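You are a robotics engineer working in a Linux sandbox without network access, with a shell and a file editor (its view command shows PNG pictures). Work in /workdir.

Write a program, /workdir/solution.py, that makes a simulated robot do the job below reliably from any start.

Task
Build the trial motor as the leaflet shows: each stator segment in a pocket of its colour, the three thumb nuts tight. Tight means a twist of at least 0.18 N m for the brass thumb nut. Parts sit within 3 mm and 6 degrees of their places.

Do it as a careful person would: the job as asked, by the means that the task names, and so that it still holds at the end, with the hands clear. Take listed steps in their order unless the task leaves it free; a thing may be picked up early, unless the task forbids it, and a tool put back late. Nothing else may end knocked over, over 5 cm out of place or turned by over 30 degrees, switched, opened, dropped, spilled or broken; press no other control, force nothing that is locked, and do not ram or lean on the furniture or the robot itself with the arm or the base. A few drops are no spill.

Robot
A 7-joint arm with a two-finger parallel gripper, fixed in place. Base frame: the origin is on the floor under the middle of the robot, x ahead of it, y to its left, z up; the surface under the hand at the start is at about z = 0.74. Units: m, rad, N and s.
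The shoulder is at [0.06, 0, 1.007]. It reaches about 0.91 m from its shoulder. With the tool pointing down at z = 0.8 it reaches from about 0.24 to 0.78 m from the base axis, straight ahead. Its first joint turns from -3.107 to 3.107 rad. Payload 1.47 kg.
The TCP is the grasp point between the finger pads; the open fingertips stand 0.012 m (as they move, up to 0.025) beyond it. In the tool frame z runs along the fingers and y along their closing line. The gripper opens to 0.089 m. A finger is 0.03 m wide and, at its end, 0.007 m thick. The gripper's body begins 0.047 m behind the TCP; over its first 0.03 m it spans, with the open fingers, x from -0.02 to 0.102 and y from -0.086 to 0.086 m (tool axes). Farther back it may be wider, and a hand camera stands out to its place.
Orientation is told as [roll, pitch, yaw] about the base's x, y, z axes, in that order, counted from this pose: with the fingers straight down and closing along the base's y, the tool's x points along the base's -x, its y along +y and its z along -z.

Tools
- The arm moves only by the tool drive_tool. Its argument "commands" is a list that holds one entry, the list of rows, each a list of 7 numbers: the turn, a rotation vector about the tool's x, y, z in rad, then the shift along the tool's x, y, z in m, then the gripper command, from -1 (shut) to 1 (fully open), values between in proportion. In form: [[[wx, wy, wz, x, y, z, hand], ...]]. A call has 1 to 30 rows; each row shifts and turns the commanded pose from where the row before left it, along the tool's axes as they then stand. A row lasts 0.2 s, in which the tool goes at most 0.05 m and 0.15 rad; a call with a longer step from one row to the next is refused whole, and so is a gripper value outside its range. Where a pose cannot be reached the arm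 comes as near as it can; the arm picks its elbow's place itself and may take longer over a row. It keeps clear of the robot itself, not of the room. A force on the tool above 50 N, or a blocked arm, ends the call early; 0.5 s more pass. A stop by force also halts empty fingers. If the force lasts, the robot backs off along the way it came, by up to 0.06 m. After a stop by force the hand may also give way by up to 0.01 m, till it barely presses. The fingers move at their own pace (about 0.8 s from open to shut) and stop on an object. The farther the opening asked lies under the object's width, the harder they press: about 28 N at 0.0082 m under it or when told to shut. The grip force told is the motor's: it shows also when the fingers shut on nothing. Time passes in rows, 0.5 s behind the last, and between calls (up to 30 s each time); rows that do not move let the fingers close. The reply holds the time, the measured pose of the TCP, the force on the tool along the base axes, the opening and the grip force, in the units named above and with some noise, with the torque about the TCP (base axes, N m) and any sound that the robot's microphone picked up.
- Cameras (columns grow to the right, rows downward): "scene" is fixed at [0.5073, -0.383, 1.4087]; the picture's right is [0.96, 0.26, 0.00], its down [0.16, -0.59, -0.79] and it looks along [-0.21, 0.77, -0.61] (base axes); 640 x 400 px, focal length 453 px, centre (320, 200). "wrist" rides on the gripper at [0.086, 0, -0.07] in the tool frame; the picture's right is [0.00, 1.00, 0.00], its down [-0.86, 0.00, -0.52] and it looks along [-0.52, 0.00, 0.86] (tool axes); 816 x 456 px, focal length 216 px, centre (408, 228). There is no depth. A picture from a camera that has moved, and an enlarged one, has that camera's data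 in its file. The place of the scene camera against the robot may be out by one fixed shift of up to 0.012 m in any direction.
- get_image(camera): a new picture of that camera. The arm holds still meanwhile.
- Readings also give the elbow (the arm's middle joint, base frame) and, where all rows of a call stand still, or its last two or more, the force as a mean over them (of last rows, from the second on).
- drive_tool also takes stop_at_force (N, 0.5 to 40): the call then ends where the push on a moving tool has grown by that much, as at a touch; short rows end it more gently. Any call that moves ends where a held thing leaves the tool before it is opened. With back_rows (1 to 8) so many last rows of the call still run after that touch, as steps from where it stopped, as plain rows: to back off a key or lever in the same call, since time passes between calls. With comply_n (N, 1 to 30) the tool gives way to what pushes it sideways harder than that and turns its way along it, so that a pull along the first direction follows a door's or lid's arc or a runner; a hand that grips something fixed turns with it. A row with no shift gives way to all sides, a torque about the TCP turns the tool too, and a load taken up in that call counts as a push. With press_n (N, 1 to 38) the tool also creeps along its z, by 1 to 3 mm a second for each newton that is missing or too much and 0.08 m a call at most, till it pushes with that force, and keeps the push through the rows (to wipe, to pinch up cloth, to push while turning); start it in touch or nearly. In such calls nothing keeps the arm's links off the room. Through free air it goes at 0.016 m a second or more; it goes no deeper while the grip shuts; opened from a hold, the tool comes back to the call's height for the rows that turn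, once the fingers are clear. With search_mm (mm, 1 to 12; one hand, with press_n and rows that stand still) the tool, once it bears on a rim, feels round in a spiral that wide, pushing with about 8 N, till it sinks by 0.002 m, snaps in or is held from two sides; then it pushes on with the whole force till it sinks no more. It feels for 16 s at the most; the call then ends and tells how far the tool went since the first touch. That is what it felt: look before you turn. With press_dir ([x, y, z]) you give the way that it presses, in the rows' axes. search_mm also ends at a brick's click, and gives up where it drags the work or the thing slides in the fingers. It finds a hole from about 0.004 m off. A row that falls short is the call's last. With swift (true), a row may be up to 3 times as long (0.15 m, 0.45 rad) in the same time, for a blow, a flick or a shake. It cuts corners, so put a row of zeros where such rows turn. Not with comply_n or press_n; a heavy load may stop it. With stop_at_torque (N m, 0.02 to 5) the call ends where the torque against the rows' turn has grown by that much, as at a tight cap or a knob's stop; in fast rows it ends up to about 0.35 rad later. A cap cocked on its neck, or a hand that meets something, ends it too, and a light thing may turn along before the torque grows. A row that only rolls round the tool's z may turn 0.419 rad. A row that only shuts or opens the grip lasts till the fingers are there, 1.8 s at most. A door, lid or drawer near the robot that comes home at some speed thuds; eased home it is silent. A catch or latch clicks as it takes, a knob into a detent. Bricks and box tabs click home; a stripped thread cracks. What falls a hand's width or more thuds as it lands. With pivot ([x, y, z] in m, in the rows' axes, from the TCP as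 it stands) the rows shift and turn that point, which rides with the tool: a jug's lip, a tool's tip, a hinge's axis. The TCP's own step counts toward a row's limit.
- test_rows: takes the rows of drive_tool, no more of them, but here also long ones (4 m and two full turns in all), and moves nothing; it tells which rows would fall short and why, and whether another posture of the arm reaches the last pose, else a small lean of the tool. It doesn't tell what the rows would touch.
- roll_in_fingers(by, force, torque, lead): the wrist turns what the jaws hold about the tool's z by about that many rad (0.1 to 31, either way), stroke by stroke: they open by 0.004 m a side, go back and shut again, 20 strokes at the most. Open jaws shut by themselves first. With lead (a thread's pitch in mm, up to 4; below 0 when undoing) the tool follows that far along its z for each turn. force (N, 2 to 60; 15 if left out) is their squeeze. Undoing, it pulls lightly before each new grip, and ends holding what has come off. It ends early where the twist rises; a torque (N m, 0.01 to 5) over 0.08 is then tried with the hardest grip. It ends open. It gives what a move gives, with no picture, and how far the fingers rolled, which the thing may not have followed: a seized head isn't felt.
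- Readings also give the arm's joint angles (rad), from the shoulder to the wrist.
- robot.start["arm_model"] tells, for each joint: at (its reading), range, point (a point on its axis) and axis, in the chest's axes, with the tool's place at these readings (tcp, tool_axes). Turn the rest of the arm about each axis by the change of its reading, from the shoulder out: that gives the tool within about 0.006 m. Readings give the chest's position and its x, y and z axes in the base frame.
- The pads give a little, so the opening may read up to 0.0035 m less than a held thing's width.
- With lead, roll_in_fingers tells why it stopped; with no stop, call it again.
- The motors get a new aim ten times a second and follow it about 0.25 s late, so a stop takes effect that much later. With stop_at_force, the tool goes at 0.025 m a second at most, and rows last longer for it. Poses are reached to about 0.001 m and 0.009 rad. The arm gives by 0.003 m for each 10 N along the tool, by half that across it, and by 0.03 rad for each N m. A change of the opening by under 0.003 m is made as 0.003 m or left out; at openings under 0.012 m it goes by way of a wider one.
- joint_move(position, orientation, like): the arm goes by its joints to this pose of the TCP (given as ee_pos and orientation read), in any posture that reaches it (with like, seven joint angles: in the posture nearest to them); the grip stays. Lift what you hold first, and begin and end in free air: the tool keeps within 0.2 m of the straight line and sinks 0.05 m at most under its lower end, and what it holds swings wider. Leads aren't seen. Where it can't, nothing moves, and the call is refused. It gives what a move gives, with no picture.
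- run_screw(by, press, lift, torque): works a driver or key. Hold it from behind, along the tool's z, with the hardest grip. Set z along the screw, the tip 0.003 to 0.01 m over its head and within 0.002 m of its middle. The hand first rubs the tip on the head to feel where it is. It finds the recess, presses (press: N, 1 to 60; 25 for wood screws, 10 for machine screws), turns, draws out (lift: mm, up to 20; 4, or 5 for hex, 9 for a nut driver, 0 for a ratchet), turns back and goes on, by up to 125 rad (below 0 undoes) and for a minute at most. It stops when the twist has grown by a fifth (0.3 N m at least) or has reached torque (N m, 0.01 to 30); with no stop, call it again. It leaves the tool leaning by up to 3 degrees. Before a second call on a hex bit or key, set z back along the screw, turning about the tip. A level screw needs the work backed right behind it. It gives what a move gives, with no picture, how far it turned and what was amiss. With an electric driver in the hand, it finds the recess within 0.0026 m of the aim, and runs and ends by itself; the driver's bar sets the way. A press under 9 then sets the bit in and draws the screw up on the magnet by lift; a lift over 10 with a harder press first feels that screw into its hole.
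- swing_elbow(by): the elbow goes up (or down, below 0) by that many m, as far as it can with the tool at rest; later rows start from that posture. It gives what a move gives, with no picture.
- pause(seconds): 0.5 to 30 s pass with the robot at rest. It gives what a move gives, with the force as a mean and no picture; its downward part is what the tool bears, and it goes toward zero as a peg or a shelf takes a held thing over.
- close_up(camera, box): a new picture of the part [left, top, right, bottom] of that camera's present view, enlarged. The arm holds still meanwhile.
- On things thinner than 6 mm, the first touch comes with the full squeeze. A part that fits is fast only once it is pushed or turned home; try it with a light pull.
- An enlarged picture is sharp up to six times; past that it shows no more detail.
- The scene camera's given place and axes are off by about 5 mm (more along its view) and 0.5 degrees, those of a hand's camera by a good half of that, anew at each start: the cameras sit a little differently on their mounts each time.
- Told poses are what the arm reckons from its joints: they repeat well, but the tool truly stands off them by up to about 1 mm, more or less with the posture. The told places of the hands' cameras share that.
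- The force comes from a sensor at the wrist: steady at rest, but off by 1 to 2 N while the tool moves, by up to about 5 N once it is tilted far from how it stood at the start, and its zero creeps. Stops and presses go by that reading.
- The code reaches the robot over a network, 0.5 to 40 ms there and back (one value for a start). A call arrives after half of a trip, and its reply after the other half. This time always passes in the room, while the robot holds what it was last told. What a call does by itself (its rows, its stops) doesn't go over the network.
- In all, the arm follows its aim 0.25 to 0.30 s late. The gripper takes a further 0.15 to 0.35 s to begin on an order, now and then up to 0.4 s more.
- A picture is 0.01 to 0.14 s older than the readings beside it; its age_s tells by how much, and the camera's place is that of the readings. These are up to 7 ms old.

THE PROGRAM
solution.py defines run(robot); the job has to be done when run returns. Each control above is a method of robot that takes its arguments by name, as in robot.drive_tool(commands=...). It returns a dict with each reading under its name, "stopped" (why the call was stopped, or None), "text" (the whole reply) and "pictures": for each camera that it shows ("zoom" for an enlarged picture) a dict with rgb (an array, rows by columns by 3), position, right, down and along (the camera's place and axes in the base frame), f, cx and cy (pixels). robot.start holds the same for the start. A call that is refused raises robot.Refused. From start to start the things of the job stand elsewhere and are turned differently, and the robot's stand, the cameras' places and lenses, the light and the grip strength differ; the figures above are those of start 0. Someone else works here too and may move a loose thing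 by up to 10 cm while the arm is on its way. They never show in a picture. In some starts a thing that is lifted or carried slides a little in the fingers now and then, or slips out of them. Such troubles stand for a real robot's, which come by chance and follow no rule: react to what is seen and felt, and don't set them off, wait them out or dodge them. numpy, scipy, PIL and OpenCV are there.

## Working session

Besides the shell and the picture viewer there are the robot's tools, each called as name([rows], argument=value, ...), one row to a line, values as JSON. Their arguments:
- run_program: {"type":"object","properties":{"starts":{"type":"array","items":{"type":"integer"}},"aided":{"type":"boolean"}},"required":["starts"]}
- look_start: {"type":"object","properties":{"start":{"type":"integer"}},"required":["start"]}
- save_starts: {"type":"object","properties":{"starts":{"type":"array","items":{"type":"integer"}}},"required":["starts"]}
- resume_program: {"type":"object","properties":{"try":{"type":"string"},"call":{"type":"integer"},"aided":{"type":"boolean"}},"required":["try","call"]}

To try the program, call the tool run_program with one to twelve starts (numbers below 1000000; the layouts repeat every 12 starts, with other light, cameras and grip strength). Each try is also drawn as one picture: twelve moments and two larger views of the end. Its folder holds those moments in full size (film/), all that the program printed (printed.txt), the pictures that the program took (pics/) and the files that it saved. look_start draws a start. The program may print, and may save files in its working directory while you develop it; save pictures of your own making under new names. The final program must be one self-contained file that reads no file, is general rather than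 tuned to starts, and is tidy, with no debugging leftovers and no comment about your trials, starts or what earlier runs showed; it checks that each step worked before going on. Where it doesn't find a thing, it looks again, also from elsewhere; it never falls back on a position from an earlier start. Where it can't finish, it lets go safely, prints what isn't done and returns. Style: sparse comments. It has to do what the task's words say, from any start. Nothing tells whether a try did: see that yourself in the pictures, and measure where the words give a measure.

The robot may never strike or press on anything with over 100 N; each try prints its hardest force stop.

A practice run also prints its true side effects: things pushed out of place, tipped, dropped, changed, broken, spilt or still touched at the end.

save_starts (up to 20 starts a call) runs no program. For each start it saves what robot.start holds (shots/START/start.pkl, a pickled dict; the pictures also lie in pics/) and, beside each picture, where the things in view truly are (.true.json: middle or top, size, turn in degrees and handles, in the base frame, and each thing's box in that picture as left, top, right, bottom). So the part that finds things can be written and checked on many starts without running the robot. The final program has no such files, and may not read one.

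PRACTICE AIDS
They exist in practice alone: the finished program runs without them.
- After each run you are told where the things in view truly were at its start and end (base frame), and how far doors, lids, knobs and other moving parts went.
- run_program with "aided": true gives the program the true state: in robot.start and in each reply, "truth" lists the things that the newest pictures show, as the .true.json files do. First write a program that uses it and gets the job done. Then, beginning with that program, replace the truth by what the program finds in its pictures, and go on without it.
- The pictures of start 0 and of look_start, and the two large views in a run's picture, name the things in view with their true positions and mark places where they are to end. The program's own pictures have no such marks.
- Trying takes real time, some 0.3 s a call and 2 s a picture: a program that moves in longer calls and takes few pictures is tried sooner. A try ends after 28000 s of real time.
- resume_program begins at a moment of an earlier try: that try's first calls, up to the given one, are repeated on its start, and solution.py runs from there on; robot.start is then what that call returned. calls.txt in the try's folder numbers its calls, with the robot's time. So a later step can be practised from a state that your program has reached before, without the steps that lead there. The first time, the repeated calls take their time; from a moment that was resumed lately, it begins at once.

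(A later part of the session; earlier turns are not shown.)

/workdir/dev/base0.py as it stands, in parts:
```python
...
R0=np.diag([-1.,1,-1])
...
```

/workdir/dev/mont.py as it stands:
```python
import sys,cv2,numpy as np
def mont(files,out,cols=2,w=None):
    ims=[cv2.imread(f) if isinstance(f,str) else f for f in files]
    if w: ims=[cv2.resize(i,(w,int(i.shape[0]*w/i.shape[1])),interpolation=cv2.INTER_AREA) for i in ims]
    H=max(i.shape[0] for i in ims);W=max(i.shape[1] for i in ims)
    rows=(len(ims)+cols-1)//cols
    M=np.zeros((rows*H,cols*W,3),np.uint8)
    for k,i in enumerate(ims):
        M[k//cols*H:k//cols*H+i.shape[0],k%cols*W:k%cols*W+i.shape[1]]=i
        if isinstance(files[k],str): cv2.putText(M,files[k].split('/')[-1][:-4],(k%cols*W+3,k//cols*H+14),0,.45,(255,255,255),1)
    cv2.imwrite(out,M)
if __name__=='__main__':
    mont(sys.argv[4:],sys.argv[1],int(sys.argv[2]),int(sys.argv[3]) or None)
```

View /workdir/v/a.png

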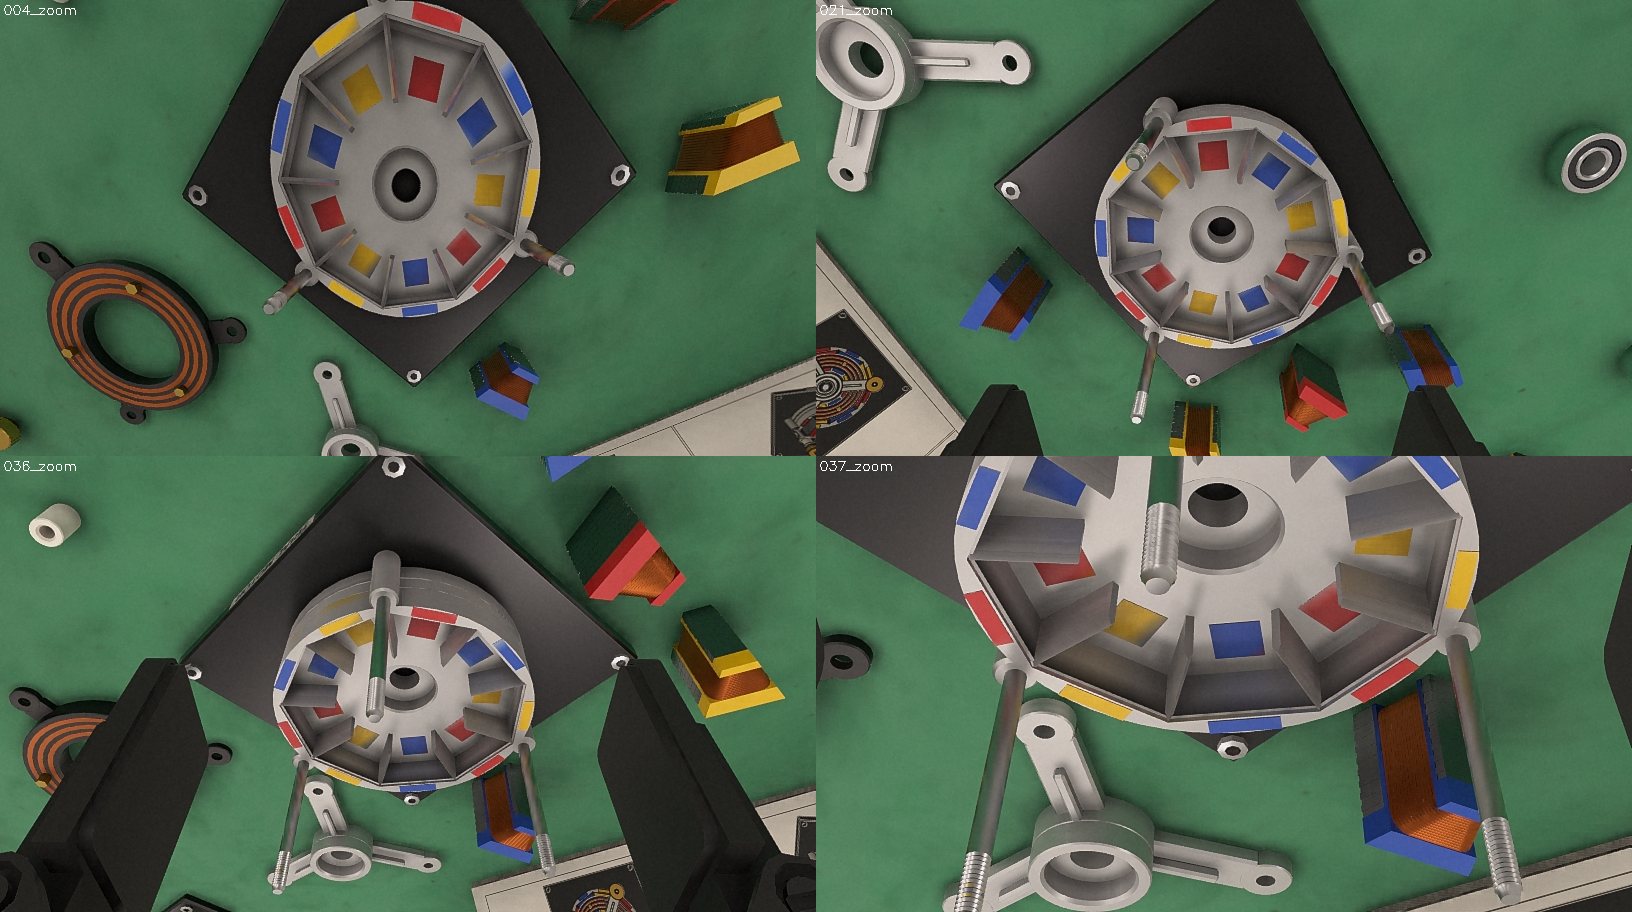

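View /workdir/v/b.png

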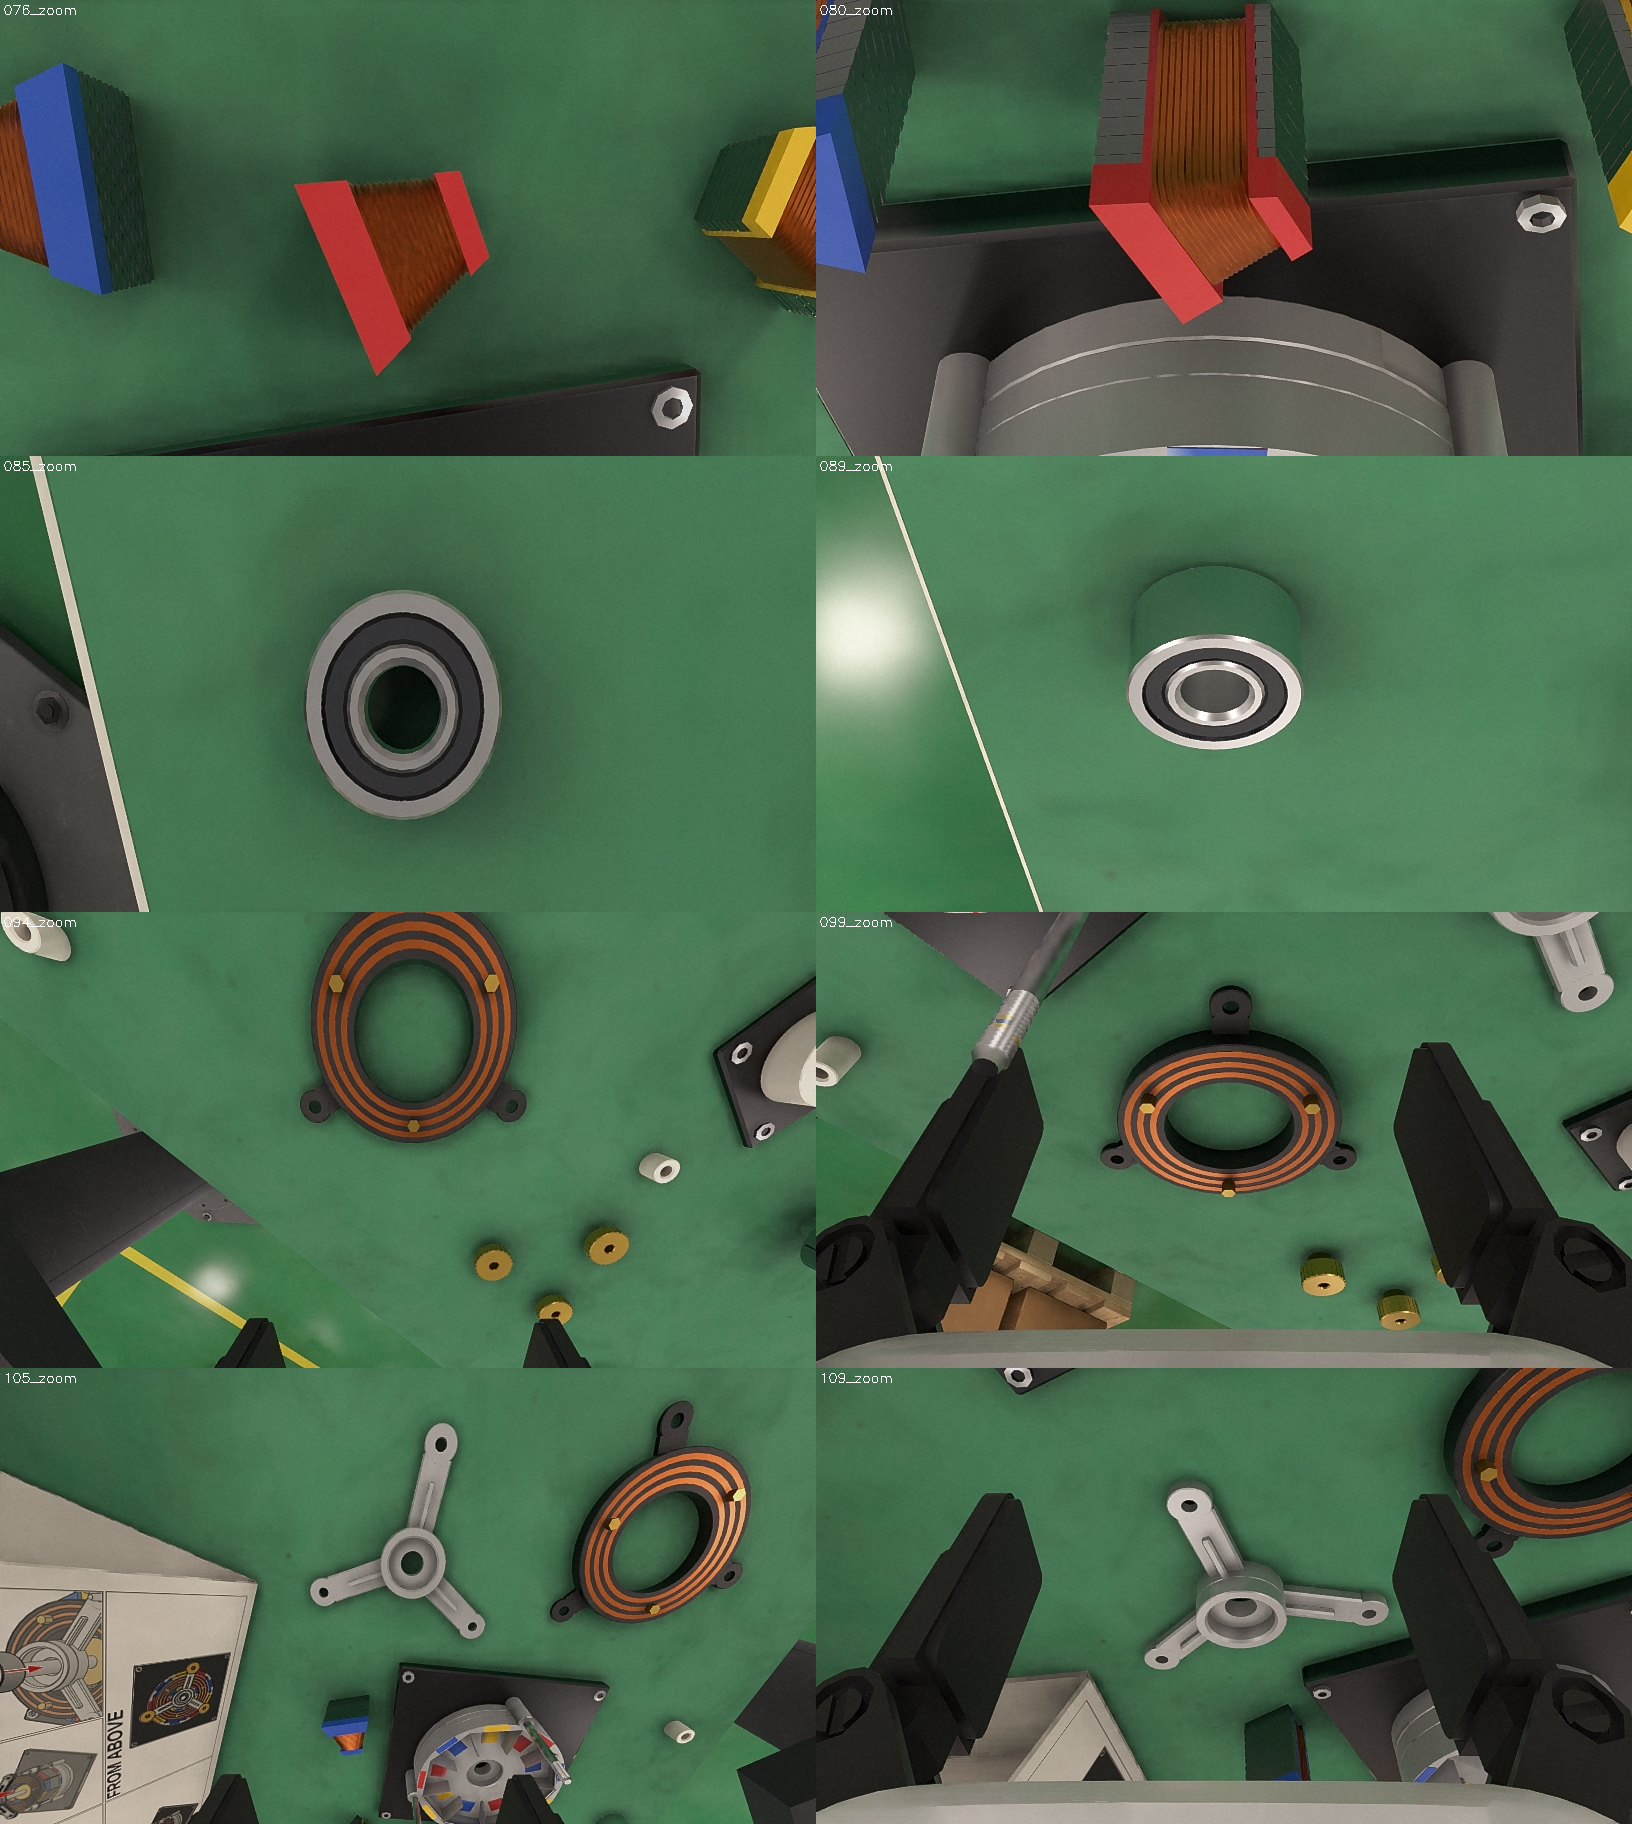

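```bash
cd /workdir; cat > dev/vis0.py <<'EOF'
import numpy as np, cv2, json, glob
from scipy.spatial.transform import Rotation as Rot
from scipy.optimize import least_squares
def load(f):
    d=json.load(open(f[:-4]+'.json')); d={k:(np.array(v) if isinstance(v,list) else v) for k,v in d.items()}
    d['rgb']=cv2.imread(f)[...,::-1].copy(); return d
class Cam:
    def __init__(s,pic,cal=np.zeros(6)):
        s.pic=pic; s.rgb=pic['rgb']; s.f=pic['f']; s.c=np.array([pic['cx'],pic['cy']])-.5
        A=np.array([pic['right'],pic['down'],pic['along']]).T; U,_,V=np.linalg.svd(A); s.R0=U@V; s.set(cal)
    def set(s,cal):
        s.R=s.R0@Rot.from_rotvec(cal[3:6]).as_matrix(); s.C=s.pic['position']+s.R0@cal[:3]; return s
    def proj(s,P):
        q=(np.asarray(P)-s.C)@s.R; return s.f*q[...,:2]/q[...,2:]+s.c
    def ray(s,uv):
        uv=np.asarray(uv,float); return np.concatenate([(uv-s.c)/s.f,np.ones(uv.shape[:-1]+(1,))],-1)@s.R.T
    def hit(s,uv,z):
        d=s.ray(uv); return s.C+d*((z-s.C[2])/d[...,2:])
    def plane(s,O,ex,ey,half,res):
        hx,hy=(half,half) if np.isscalar(half) else half
        gx=np.arange(-round(hx/res),round(hx/res)+1)*res; gy=np.arange(-round(hy/res),round(hy/res)+1)*res
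        P=np.asarray(O)+gx[None,:,None]*np.asarray(ex)-gy[:,None,None]*np.asarray(ey)
        uv=s.proj(P).astype(np.float32)
        return cv2.remap(s.rgb,uv[...,0],uv[...,1],cv2.INTER_CUBIC)
    def top(s,O,half,res,yaw=0):
        return s.plane(O,[np.cos(yaw),np.sin(yaw),0],[-np.sin(yaw),np.cos(yaw),0],half,res)
def grid(im,res,step=.005):
    im=im.copy(); h,w=im.shape[:2]; n=step/res
    o=im.copy()
    for k in range(-60,61):
        x=int(round(w//2+k*n)); y=int(round(h//2-k*n))
        col=(255,255,0) if k==0 else (255,255,255)
        if 0<=x<w: o[:,x]=col
        if 0<=y<h: o[y]=col
    im=(im*.7+o*.3).astype(np.uint8)
    for k in range(-60,61):
        x=int(round(w//2+k*n)); y=int(round(h//2-k*n))
        if n<28 and k%2: continue
        if 0<=x<w: cv2.putText(im,'%g'%(k*step*1e3),(x-8,h-4),0,.38,(255,255,255),1)
        if 0<=y<h: cv2.putText(im,'%g'%(k*step*1e3),(0,y+4),0,.38,(255,255,255),1)
    return im
def save(f,ims,cols=2):
    from mont import mont
    mont([np.ascontiguousarray(i[...,::-1]) for i in ims],f,cols)
EOF
cat > dev/ba1.py <<'EOF'
from vis0 import *
fs=sorted(glob.glob('../runs/004_start10/pics/*zoom.png'))[:10]
cams=[Cam(load(f)) for f in fs]
def blobs(c):
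    hsv=cv2.cvtColor(c.rgb,cv2.COLOR_RGB2HSV).astype(int);h,s,v=hsv[...,0],hsv[...,1],hsv[...,2]
    m=(s>85)&(v>60)&((h<8)|(h>170)|((h>17)&(h<32))|((h>100)&(h<125)))
    m=cv2.morphologyEx(m.astype(np.uint8),cv2.MORPH_OPEN,np.ones((3,3)))
    n,l,st,ce=cv2.connectedComponentsWithStats(m)
    return [np.argwhere(l==i)[:,::-1] for i in range(1,n) if st[i,4]>80]
obs=[]
for i,c in enumerate(cams):
    for b in blobs(c):
        for kind,z in ((0,.76),(1,.78)):
            P=c.hit(b,z); w=np.linalg.norm(P-c.C,axis=1)**3; w=((P-c.C)@c.R[:,2])**3; m=(P*w[:,None]).sum(0)/w.sum()
            d=m[:2]-[.449,.449]; r=np.hypot(*d); a=np.degrees(np.arctan2(d[1],d[0]))
            area=w.sum()/c.f**2/abs(c.C[2]-z)*1e6
            if i<5 and ((kind==0 and .03<r<.052) or (kind==1 and .055<r<.07)):
                if i<2: print(i,kind,round(r*1e3,1),round((a-45)%360,1),round(area))
                obs.append((i,kind,round((a-45)/40)%9,c.proj(m),area))
            elif i>=5 and kind==1 and .055<r<.07 and abs((a-45+20)%40-20)<5: obs.append((i,kind,round((a-45)/40)%9,c.proj(m),area))
def res(x):
    out=[]
    for i,kind,k,uv,ar in obs:
        c=cams[i].set(x[:6]); a=x[8]+k*np.radians(40); r,z=x[9+2*kind:11+2*kind]
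        out+=list(c.proj(np.array([x[6]+r*np.cos(a),x[7]+r*np.sin(a),z]))-uv)
    out.append((x[:3]@np.array([0,-.517,.856]))*1e5)
    return np.array(out)
x0=np.array([0,0,0,0,0,0,.449,.449,np.pi/4,.04,.76,.063,.78])
r=least_squares(res,x0,loss='cauchy',f_scale=.4,x_scale=1e-3)
print(np.round(r.x*1e3,2),np.degrees(r.x[8]),np.median(abs(r.fun)))
np.save('cal4.npy',r.x)
for i in range(10): 
    e=np.array([r.fun[2*j:2*j+2] for j,o in enumerate(obs) if o[0]==i]); print(i,len(e),np.round(np.median(e,0),2),np.round(np.median(abs(e)),2))
EOF
cd dev; python3 ba1.py
```

```text
0 1 58.3 120.5 109
0 1 59.7 162.8 113
0 0 41.3 120.8 217
0 0 42.7 163.8 223
0 1 58.7 77.0 92
0 1 62.2 203.2 99
0 0 41.6 77.6 196
0 0 45.0 204.2 196
0 1 60.6 36.3 116
0 0 43.7 35.0 222
0 0 47.7 243.0 211
0 1 64.4 242.1 109
0 0 46.4 355.2 203
0 0 48.5 279.6 197
0 0 48.1 317.1 198
0 1 63.1 356.4 107
0 1 65.6 280.1 118
0 1 65.1 317.9 97
1 1 58.0 40.4 115
1 1 59.4 81.7 93
1 0 40.9 40.7 220
1 0 42.4 84.3 199
1 1 58.4 357.8 105
1 1 62.1 123.4 108
1 0 41.6 356.8 206
1 0 45.2 124.8 215
1 0 43.5 314.4 198
1 1 60.6 316.0 98
1 0 47.7 163.4 221
1 1 64.6 162.6 116
1 0 46.2 274.0 199
1 0 48.7 200.1 193
1 0 48.6 237.2 211
1 1 63.3 276.3 117
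1 1 65.9 200.4 95
1 1 65.3 237.8 108
[ 1.9800e+00 -3.2000e+00 -1.9300e+00  3.1000e-01  3.3000e-01 -3.8400e+00
  4.4848e+02  4.4911e+02  7.8301e+02  4.3300e+01  7.6864e+02  6.0650e+01
  7.8415e+02] 44.86329361039902 0.2689069595450633
0 18 [ 0.06 -0.11] 0.2
1 18 [-0.22  0.3 ] 0.3
2 18 [0.31 0.03] 0.3
3 18 [-0.56 -0.05] 0.44
4 18 [ 0.12 -0.09] 0.16
5 6 [-0.34  0.54] 0.52
6 4 [-0.15 -0.06] 0.29
7 7 [0.21 0.24] 0.24
8 6 [ 0.1  -0.34] 0.31
9 2 [ 0.53 11.13] 0.53
```

```bash
cd /workdir/dev; cat > m1.py <<'EOF'
from vis0 import *
x=np.load('cal4.npy')
fs=sorted(glob.glob('../runs/004_start10/pics/*zoom.png'))
cams=[Cam(load(f),x[:6]) for f in fs]
O=lambda z:[x[6],x[7],z]
res=.0002
ims=[grid(cams[2].top(O(x[12]),.08,res,x[8]),res),grid(cams[2].top(O(x[10]),.08,res,x[8]),res)]
save('../v/a.png',ims)
EOF
python3 m1.py
```

```text
(no output)
```

View /workdir/v/a.png

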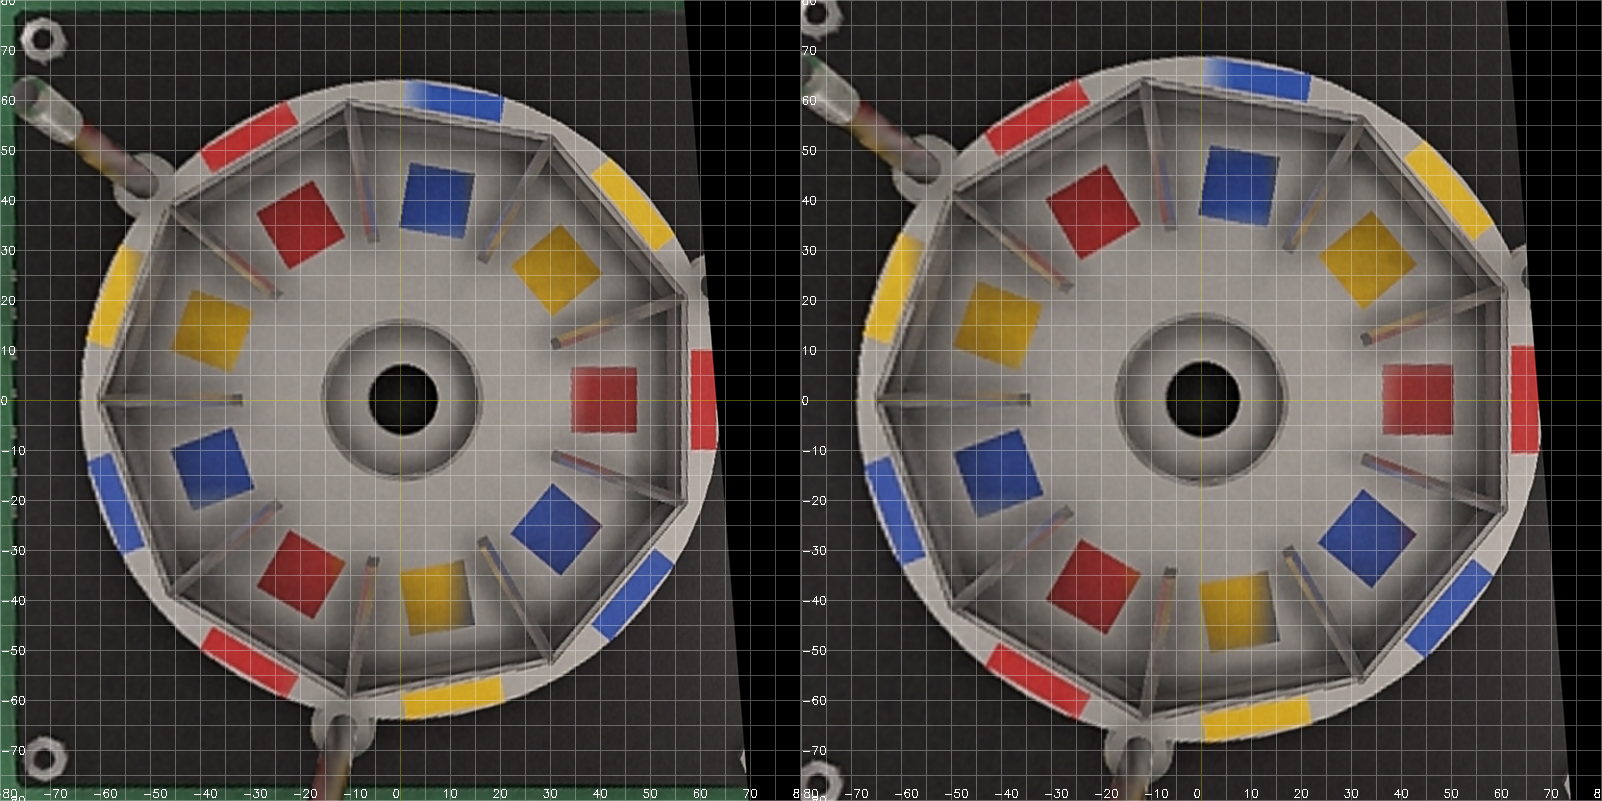

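```bash
cd /workdir; cat > dev/arm1.py <<'EOF'
import time
import numpy as np
import cv2
from scipy.spatial.transform import Rotation as Rot
DOWN = np.diag([-1., 1., -1.])
UP = np.array([0., 0., 1.])
CAM_AT = np.array([.086, 0., -.07])
CAM_AXES = np.array([[0, 1, 0], [-.856, 0, -.517], [-.517, 0, .856]]).T
def rot(v): return Rot.from_rotvec(np.asarray(v, float)).as_matrix()
def rotvec(R): return Rot.from_matrix(R).as_rotvec()
def wrap(a, period=2*np.pi): return (a+period/2) % period-period/2
def heading(a): return np.array([np.cos(a), np.sin(a), 0.])
def hand(yaw, lean=0., toward=0.):
    return rot(-lean*heading(toward+np.pi/2))@rot(yaw*UP)@DOWN
class Arm:
    def __init__(s, robot):
        s.robot = robot; s.g = 1.
        m = robot.start['arm_model']
        s.chest = np.array(robot.start['chest position'])
        s.at = np.array(m['at']); s.lim = np.array(m['range'])
        s.pts = np.array(m['point'])+s.chest; s.axs = np.array(m['axis']); s.axs /= np.linalg.norm(s.axs, axis=1)[:, None]
        s.p0 = np.array(m['tcp'])+s.chest; s.R0 = np.array(m['tool_axes']).T
        s.shoulder = s.pts[1]
        s.read(robot.start); s.sync()
    def read(s, d):
        s.d = d; s.p = np.array(d['ee_pos'], float)
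        s.R = Rot.from_euler('xyz', d['orientation']).as_matrix()@DOWN
        s.q = np.array(d['joint angles']); s.width = d['gripper_width']; s.force = np.array(d['wrist_force'])
        return d
    def sync(s): s.cp, s.cR = s.p.copy(), s.R.copy()
    def fk(s, q):
        R, t = np.eye(3), np.zeros(3); A = []; P = []
        for a, c, dq in zip(s.axs, s.pts, q-s.at):
            A.append(R@a); P.append(R@c+t); Q = rot(a*dq); t = t+R@(c-Q@c); R = R@Q
        p = R@s.p0+t; A = np.array(A)
        return p, R@s.R0, np.vstack([np.cross(A, p-np.array(P)).T, A.T])
    def ik(s, p, R):
        d = p-s.shoulder; az = np.arctan2(d[1], d[0])
        x = R[:, 0]; q7 = wrap(az-np.arctan2(x[1], x[0]))
        q = np.array([az, .5, 0, 1.5, 0, 1., q7])
        for i in range(80):
            pc, Rc, J = s.fk(q); e = np.r_[p-pc, .3*rotvec(R@Rc.T)]; J[3:] *= .3; J[:, 2] = 0
            if np.linalg.norm(e) < 1e-4: break
            dq = J.T@np.linalg.solve(J@J.T+1e-5*np.eye(6), e); q = q+dq*min(1, .3/abs(dq).max()); q[6] = wrap(q[6])
        return q, np.linalg.norm(e)
    def jump(s, p, R):
        p = np.array(p, float); q, e = s.ik(p, R); t = time.time(); t0 = s.d['t']
        s.read(s.robot.joint_move(position=p.tolist(), orientation=Rot.from_matrix(R@DOWN).as_euler('xyz').tolist(), like=q.tolist()))
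        s.cp, s.cR = p.copy(), R.copy()
        print('jump', np.round(q, 2), round(e, 4), np.round(s.q, 2), np.round((s.p-p)*1e3, 1), np.round(rotvec(s.R@R.T)*1e3), '%.1f %.1f' % (time.time()-t, s.d['t']-t0))
    def move(s, p=None, R=None, step=.04, turn=.12, v=False, **k):
        p = s.cp if p is None else np.array(p, float); R = s.cR if R is None else R
        w = rotvec(s.cR.T@R); dp = p-s.cp
        n = int(max(1, np.ceil(np.linalg.norm(dp)/step), np.ceil(np.linalg.norm(w)/turn)))
        rows = [np.r_[w/n, (s.cR@rot(w*i/n)).T@dp/n, s.g].tolist() for i in range(n)]
        for i in range(0, n, 30):
            d = s.read(s.robot.drive_tool(commands=[rows[i:i+30]], **k))
            if d['stopped']: break
        s.cp, s.cR = p.copy(), R.copy()
        if v: print('move', np.round(s.p*1e3,1), np.round((s.p-p)*1e3, 1), np.round(rotvec(s.R@R.T)*1e3), d['stopped'], s.force, s.width)
        if d['stopped'] or 'press_n' in k: s.sync()
        return d['stopped']
    def grip(s, w):
        s.g = float(np.clip(2*w/.089-1, -1, 1)); s.read(s.robot.drive_tool(commands=[[[0]*6+[s.g]]])); return s.width
    def zoom(s, P, z=6):
        q = (s.R@CAM_AXES).T@(np.array(P)-s.p-s.R@CAM_AT); u = 408+215.6*q[0]/q[2]; v = 228+215.6*q[1]/q[2]
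        w, h = 408/z, 228/z; u = np.clip(u, w, 816-w); v = np.clip(v, h, 456-h)
        return s.robot.close_up(camera='wrist', box=[int(u-w), int(v-h), int(u+w), int(v+h)])['pictures']['zoom']
    def szoom(s, P, z=6):
        c = s.robot.start['pictures']['scene']; q = np.array([c['right'], c['down'], c['along']])@(np.array(P)-c['position'])
        u = 320+c['f']*q[0]/q[2]; v = 200+c['f']*q[1]/q[2]; w, h = 320/z, 200/z; u = np.clip(u, w, 640-w); v = np.clip(v, h, 400-h)
        return s.robot.close_up(camera='scene', box=[int(u-w), int(v-h), int(u+w), int(v+h)])['pictures']['zoom']
    def view(s, P, yaw, h, back=0., z=3, lean=0):
        R = hand(yaw, lean, yaw); C = np.array(P)+h*UP-back*heading(yaw); p = C-R@CAM_AT
        if s.p[2] < .92: s.move([*s.cp[:2], .93])
        s.jump([*p[:2], max(p[2], .93)], R)
        if p[2] < .93: s.move(p)
        return s.zoom(P, z)
EOF
cat > dev/e3.py <<'EOF'
def run(robot):
    a=Arm(robot)
    H=np.array([.308,.449,.78])
    for yaw in (2.3,3.9,5.5): a.view(H,yaw,.23,.05,1.8)
    a.view(H,.3,.2,.2,2.5,.35); a.view(H,2.2,.25,-.08,2,-.35); a.view(H,-1,.18,.25,2.5,.5)
    ROT=[.629,.214,.79]
    a.view(ROT,-.3,.10,.25,3); a.view(ROT,-1.2,.09,.22,3); a.view(ROT,-1.2,.22,0,3)
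    a.view([.463,.162,.75],-.3,.12,.15,6);a.zoom([.525,.155,.75],6); a.zoom([.59,.27,.76],6)
    a.view([.49,.162,.75],-.8,.12,0.01,2.5)
    a.view([.506,.388,.75],-.3,.12,.22,4)
    a.view([.506,.388,.75],2.5,.25,.03,2)
    a.view([.337,.265,.75],-.3,.25,.03,2)
    a.view([.337,.265,.75],2,.12,.2,3.5)
    a.move([*a.cp[:2],.95])
    for yaw in (.3,1.85):
        a.jump([.45,-.0,1.05],hand(yaw)); a.szoom(a.p+[0,0,.02],2.2)
    a.grip(0.03); a.szoom(a.p+[0,0,.02],2.2); a.zoom(a.p,2.5)
    a.jump([.45,-.0,1.05],hand(.3)); a.szoom(a.p+[0,0,.02],2.2)
    a.jump([.55,.0,.85],hand(1.5))
    for w in (0,.03,.06,.089):
        a.grip(w); a.move([.55,0,.775],v=1); a.move([.55,0,.745],stop_at_force=4,v=1); print(a.d['text'][:400] if w==0 else '')
        a.read(robot.pause(seconds=.5)); print(a.p,a.force,a.width)
        a.move([.55,0,.79],v=1)
EOF
cat dev/arm1.py dev/e3.py > solution.py
```

```text
(no output)
```

run_program(starts=[0])

```text
start 0: the program ran to its end; ended at 100 s after 75 calls; force stops 1, the hardest at 50 N; side effects: none; picture: runs/005_start0/film.png
truly, at the start (base frame, m): trial motor housing middle [0.308, 0.449, 0.794], turned -45.0 degrees; red stator segment middle [0.45, 0.518, 0.762], turned -33.0 degrees; yellow stator segment middle [0.125, 0.451, 0.762], turned -56.0 degrees; blue stator segment middle [0.125, 0.668, 0.762], turned -125.0 degrees; red stator segment middle [0.214, 0.609, 0.762], turned -87.0 degrees; yellow stator segment middle [0.214, 0.704, 0.762], turned -6.0 degrees; blue stator segment middle [-0.052, 0.567, 0.762], turned -65.0 degrees; red stator segment middle [0.091, 0.533, 0.762], turned 35.0 degrees; yellow stator segment middle [0.347, 0.639, 0.762], turned -59.0 degrees; blue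 stator segment middle [0.052, 0.685, 0.762], turned -120.0 degrees; motor bearing middle [0.02, 0.504, 0.748], turned 162.0 degrees; motor bearing middle [0.237, 0.367, 0.748], turned 118.0 degrees; magnet rotor middle [0.629, 0.214, 0.799], turned 55.0 degrees; terminal ring middle [0.337, 0.265, 0.749], turned 153.0 degrees; three-armed end shield middle [0.506, 0.388, 0.749], turned 25.0 degrees; white spacer middle [0.463, 0.162, 0.748], turned 165.0 degrees
truly, at the end (base frame, m): trial motor housing middle [0.308, 0.449, 0.794], turned -45.0 degrees; red stator segment middle [0.45, 0.518, 0.762], turned -33.0 degrees; yellow stator segment middle [0.125, 0.451, 0.762], turned -56.0 degrees; blue stator segment middle [0.125, 0.668, 0.762], turned -125.0 degrees; red stator segment middle [0.214, 0.609, 0.762], turned -87.0 degrees; yellow stator segment middle [0.214, 0.704, 0.762], turned -6.0 degrees; blue stator segment middle [-0.052, 0.567, 0.762], turned -65.0 degrees; red stator segment middle [0.091, 0.533, 0.762], turned 35.0 degrees; yellow stator segment middle [0.347, 0.639, 0.762], turned -59.0 degrees; blue stator segment middle [0.052, 0.685, 0.762], turned -120.0 degrees; motor bearing middle [0.02, 0.504, 0.748], turned 162.0 degrees; motor bearing middle [0.237, 0.367, 0.748], turned 118.0 degrees; magnet rotor middle [0.629, 0.214, 0.799], turned 55.0 degrees; terminal ring middle [0.337, 0.265, 0.749], turned 153.0 degrees; three-armed end shield middle [0.506, 0.388, 0.749], turned 25.0 degrees; white spacer middle [0.463, 0.162, 0.748], turned 165.0 degrees
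0.4] [ 1. -2. -0.] 1.1 2.5
jump [ 0.    0.22  0.    2.13 -0.    0.79  1.64] 0.0 [-0.01  0.22  0.02  2.13 -0.01  0.79  1.65] [-0.1  0.4 -0.8] [-4.  0. -2.] 0.9 2.1
move [5.498e+02 1.000e-01 7.754e+02] [-0.2  0.1  0.4] [-4.  0. -2.] None [-0.2 -0.1  0.2] 0.0
move [5.497e+02 5.000e-01 7.645e+02] [-0.3  0.5 19.5] [-2.  0. -2.] stopped in row 1: the force on the tool changed by as much as was asked; the commanded pose now lies on the row's line, as far along as the tool got [-0.2  0.1  1. ] 0.0
t: 81.4
ee_pos: [0.5497, 0.0005, 0.7645]
orientation: [0.0, 0.002, 1.498]
wrist_force: [-0.2, 0.1, 1.0]
ft_torque: [0.0, 0.02, 0.01]
gripper_width: 0.0
gripper_force: 22.0
joint angles: [-0.005, 0.4, 0.007, 2.164, -0.009, 0.576, 1.653]
elbow: [0.2232, -0.0009, 1.2559]
joints allow a turn about the tool's z of: [2.094, -5.411]
chest position: [0.0001, -0.0002, 1.0071]
chest axes: [[1.0, 0.0, 0.0], 
[5.497e-01 5.000e-04 7.645e-01] [0.2 0.  0.3] 0.0
move [ 5.500e+02 -3.000e-01  7.897e+02] [ 0.  -0.3 -0.3] [-2.  0. -0.] None [-0.2 -0.2  0. ] 0.0
move [ 5.501e+02 -6.000e-01  7.748e+02] [ 0.1 -0.6 -0.2] [-2.  0. -0.] None [-0.1 -0.3 -0.1] 0.03
move [ 5.500e+02 -6.000e-01  7.649e+02] [ 0.  -0.6 19.9] [0. 0. 0.] stopped in row 1: the force on the tool changed by as much as was asked; the commanded pose now lies on the row's line, as far along as the tool got [-0.2 -0.1  0.3] 0.03

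[ 5.501e-01 -6.000e-04  7.649e-01] [-0.3 -0.2  0.6] 0.03
move [ 5.503e+02 -2.000e-01  7.901e+02] [ 0.3 -0.2  0.1] [-2.  0. -0.] None [ 0.  -0.1  0.3] 0.03
move [5.502e+02 5.000e-01 7.750e+02] [0.2 0.5 0. ] [-2.  0. -0.] None [-0.1  0.   0.1] 0.06
move [5.502e+02 1.000e-01 7.612e+02] [ 0.2  0.1 16.2] [0. 0. 0.] stopped in row 1: the force on the tool changed by as much as was asked; the commanded pose now lies on the row's line, as far along as the tool got [-0.2 -0.1  1.3] 0.06

[5.502e-01 1.000e-04 7.612e-01] [-0.4 -0.2  0.9] 0.06
move [549.7  -0.  789.6] [-0.3 -0.  -0.4] [-2. -2.  0.] None [-0.1 -0.3 -0.3] 0.06
move [ 5.495e+02 -3.000e-01  7.753e+02] [-0.5 -0.3  0.3] [-2.  0. -0.] None [-0.2 -0.5  0.1] 0.0888
move [ 5.498e+02 -1.000e-01  7.521e+02] [-0.2 -0.1  7.1] [0. 0. 0.] stopped in row 1: the force on the tool changed by as much as was asked; the commanded pose now lies on the row's line, as far along as the tool got [-0.4  0.1  1.6] 0.0888

[ 5.499e-01 -2.000e-04  7.521e-01] [-0.4 -0.1  0.6] 0.0888
move [5.499e+02 2.000e-01 7.904e+02] [-0.1  0.2  0.4] [-2. -2.  0.] None [-0.2  0.  -0.1] 0.0888
```

```bash
cd /workdir; head -20 runs/005_start0/printed.txt | cut -c1-200; grep -n -i "stop" runs/005_start0/calls.txt; cat runs/005_start0/calls.txt | head -52 | tr '\n' ';'; P=runs/005_start0/pics; ls $P/*zoom.png | wc -l; python3 dev/mont.py v/a.png 2 0 $(ls $P/*zoom.png | sed -n '7,14p'); python3 dev/mont.py v/b.png 3 0 $(ls $P/*zoom.png | tail -5)
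```

```text
jump [1.13 0.21 0.   1.86 0.   1.07 1.97] 0.0 [ 1.14  0.21 -0.01  1.86  0.    1.07  1.97] [ 0.1 -0.  -0. ] [-3.  0. -1.] 2.5 5.7
jump [1.09 0.06 0.   2.05 0.   1.03 0.33] 0.0001 [ 1.    0.05  0.09  2.06 -0.    1.02  0.33] [-0.2 -0.4  0. ] [ 5. -2.  4.] 1.3 2.6
jump [ 1.    0.14  0.    1.95  0.    1.05 -1.36] 0.0 [ 0.97  0.14  0.03  1.95 -0.    1.05 -1.36] [0.2 0.4 0.3] [ 1. -1. -1.] 1.3 2.6
jump [ 1.33 -0.16  0.    2.35 -0.42  0.81 -1.84] 0.0 [ 1.29 -0.16  0.04  2.35 -0.41  0.8  -1.86] [-0.1 -0.5  0.2] [3. 2. 3.] 0.8 1.5
jump [ 1.38  0.63  0.    1.24 -0.25  1.52  2.37] 0.0 [ 1.41  0.63 -0.04  1.25 -0.23  1.51  2.36] [-0.6 -0.2 -0.5] [ 1. -3.  0.] 2.5 5.5
jump [ 1.42  0.85  0.    0.88 -0.33  1.79 -0.73] 0.0001 [ 1.41  0.85  0.02  0.87 -0.35  1.8  -0.72] [-0.3 -0.   0.1] [-2. -2. -4.] 1.9 4.2
jump [ 0.57  0.1   0.    2.03  0.    1.01 -2.27] 0.0 [ 0.59  0.1  -0.03  2.04  0.    1.01 -2.28] [ 0.2 -0.5  0. ] [ 1. -3. -2.] 1.2 2.5
jump [ 0.58  0.55  0.    1.39 -0.    1.2  -1.36] 0.0 [ 0.59  0.55 -0.02  1.39  0.01  1.2  -1.37] [ 0.5 -0.1 -0.8] [-1.  2. -1.] 0.8 1.7
jump [ 0.22  0.52  0.    1.41 -0.    1.21 -1.72] 0.0 [ 0.2   0.52  0.02  1.41 -0.01  1.21 -1.72] [ 0.1 -0.8  0.5] [ 3. -1.  1.] 0.6 1.2
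jump [ 0.49 -0.23  0.    2.4   0.    0.98 -2.35] 0.0 [ 0.44 -0.24  0.04  2.4   0.02  0.98 -2.37] [-0.3 -0.3  0.4] [ 3.  1. -2.] 1.0 2.0
jump [ 0.22  0.12  0.    2.01  0.    1.01 -2.12] 0.0 [ 0.29  0.12 -0.07  2.01  0.01  1.01 -2.13] [-0.2  0.7  0.1] [ 3. -3. -1.] 0.9 1.9
jump [ 0.93  0.24  0.    1.85  0.    1.05 -1.91] 0.0 [ 0.89  0.24  0.04  1.84 -0.01  1.06 -1.9 ] [ 0.8 -0.4  0.1] [-1.  3.  0.] 1.0 2.3
jump [ 0.81  0.4   0.    1.62 -0.    1.12  1.45] 0.0 [ 0.82  0.4  -0.02  1.62  0.01  1.12  1.44] [-0.4 -0.1  0.1] [4. 5. 4.] 2.2 5.3
jump [ 0.65 -0.14  0.    2.31  0.    0.98 -2.2 ] 0.0001 [ 0.57 -0.14  0.07  2.31  0.01  0.98 -2.2 ] [-0.2  0.4  0.1] [0. 0. 0.] 2.2 4.8
jump [ 0.46 -0.32  0.    2.48  0.    0.98  1.6 ] 0.0 [ 0.4  -0.32  0.06  2.48  0.02  0.98  1.58] [-0.3 -0.   0. ] [ 2. -4.  0.] 2.3 5.0
jump [ 0.   -0.3   0.    2.11  0.    1.33  2.84] 0.0001 [-0.01 -0.3   0.    2.11  0.    1.33  2.84] [ 0.  -0.4  0.6] [ 3. -2.  1.] 1.0 2.3
jump [ 0.   -0.3   0.    2.11  0.    1.33  1.29] 0.0001 [ 0.02 -0.3  -0.02  2.11 -0.    1.34  1.3 ] [ 0.1 -0.3  0.4] [ 1.  2. -2.] 1.2 2.5
jump [ 0.   -0.3   0.    2.11  0.    1.33  2.84] 0.0001 [-0.04 -0.3   0.04  2.11  0.01  1.33  2.83] [-0.4  0.5  0.4] [ 1. -2. -0.] 1.1 2.5
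jump [ 0.    0.22  0.    2.13 -0.    0.79  1.64] 0.0 [-0.01  0.22  0.02  2.13 -0.01  0.79  1.65] [-0.1  0.4 -0.8] [-4.  0. -2.] 0.9 2.1
move [5.498e+02 1.000e-01 7.754e+02] [-0.2  0.1  0.4] [-4.  0. -2.] None [-0.2 -0.1  0.2] 0.0
1 5.7 s joint_move;2 5.7 s close_up;3 8.3 s joint_move;4 8.3 s close_up;5 10.9 s joint_move;6 10.9 s close_up;7 12.4 s joint_move;8 12.4 s close_up;9 17.9 s joint_move;10 17.9 s close_up;11 22.1 s joint_move;12 22.1 s close_up;13 24.6 s joint_move;14 25.7 s drive_tool;15 25.7 s close_up;16 26.9 s drive_tool;17 28.6 s joint_move;18 29.8 s drive_tool;19 29.8 s close_up;20 30.9 s drive_tool;21 32.1 s joint_move;22 32.1 s close_up;23 34.1 s joint_move;24 35.5 s drive_tool;25 35.5 s close_up;26 35.5 s close_up;27 35.5 s close_up;28 36.9 s drive_tool;29 38.8 s joint_move;30 41.0 s drive_tool;31 41.0 s close_up;32 42.3 s drive_tool;33 44.6 s joint_move;34 46.3 s drive_tool;35 46.3 s close_up;36 48.4 s drive_tool;37 53.7 s joint_move;38 54.5 s drive_tool;39 54.5 s close_up;40 59.3 s joint_move;41 59.3 s close_up;42 64.3 s joint_move;43 65.6 s drive_tool;44 65.6 s close_up;45 67.0 s drive_tool;46 69.3 s joint_move;47 69.3 s close_up;48 71.8 s joint_move;49 71.8 s close_up;50 73.3 s drive_tool;51 73.3 s close_up;52 73.3 s close_up;22
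```

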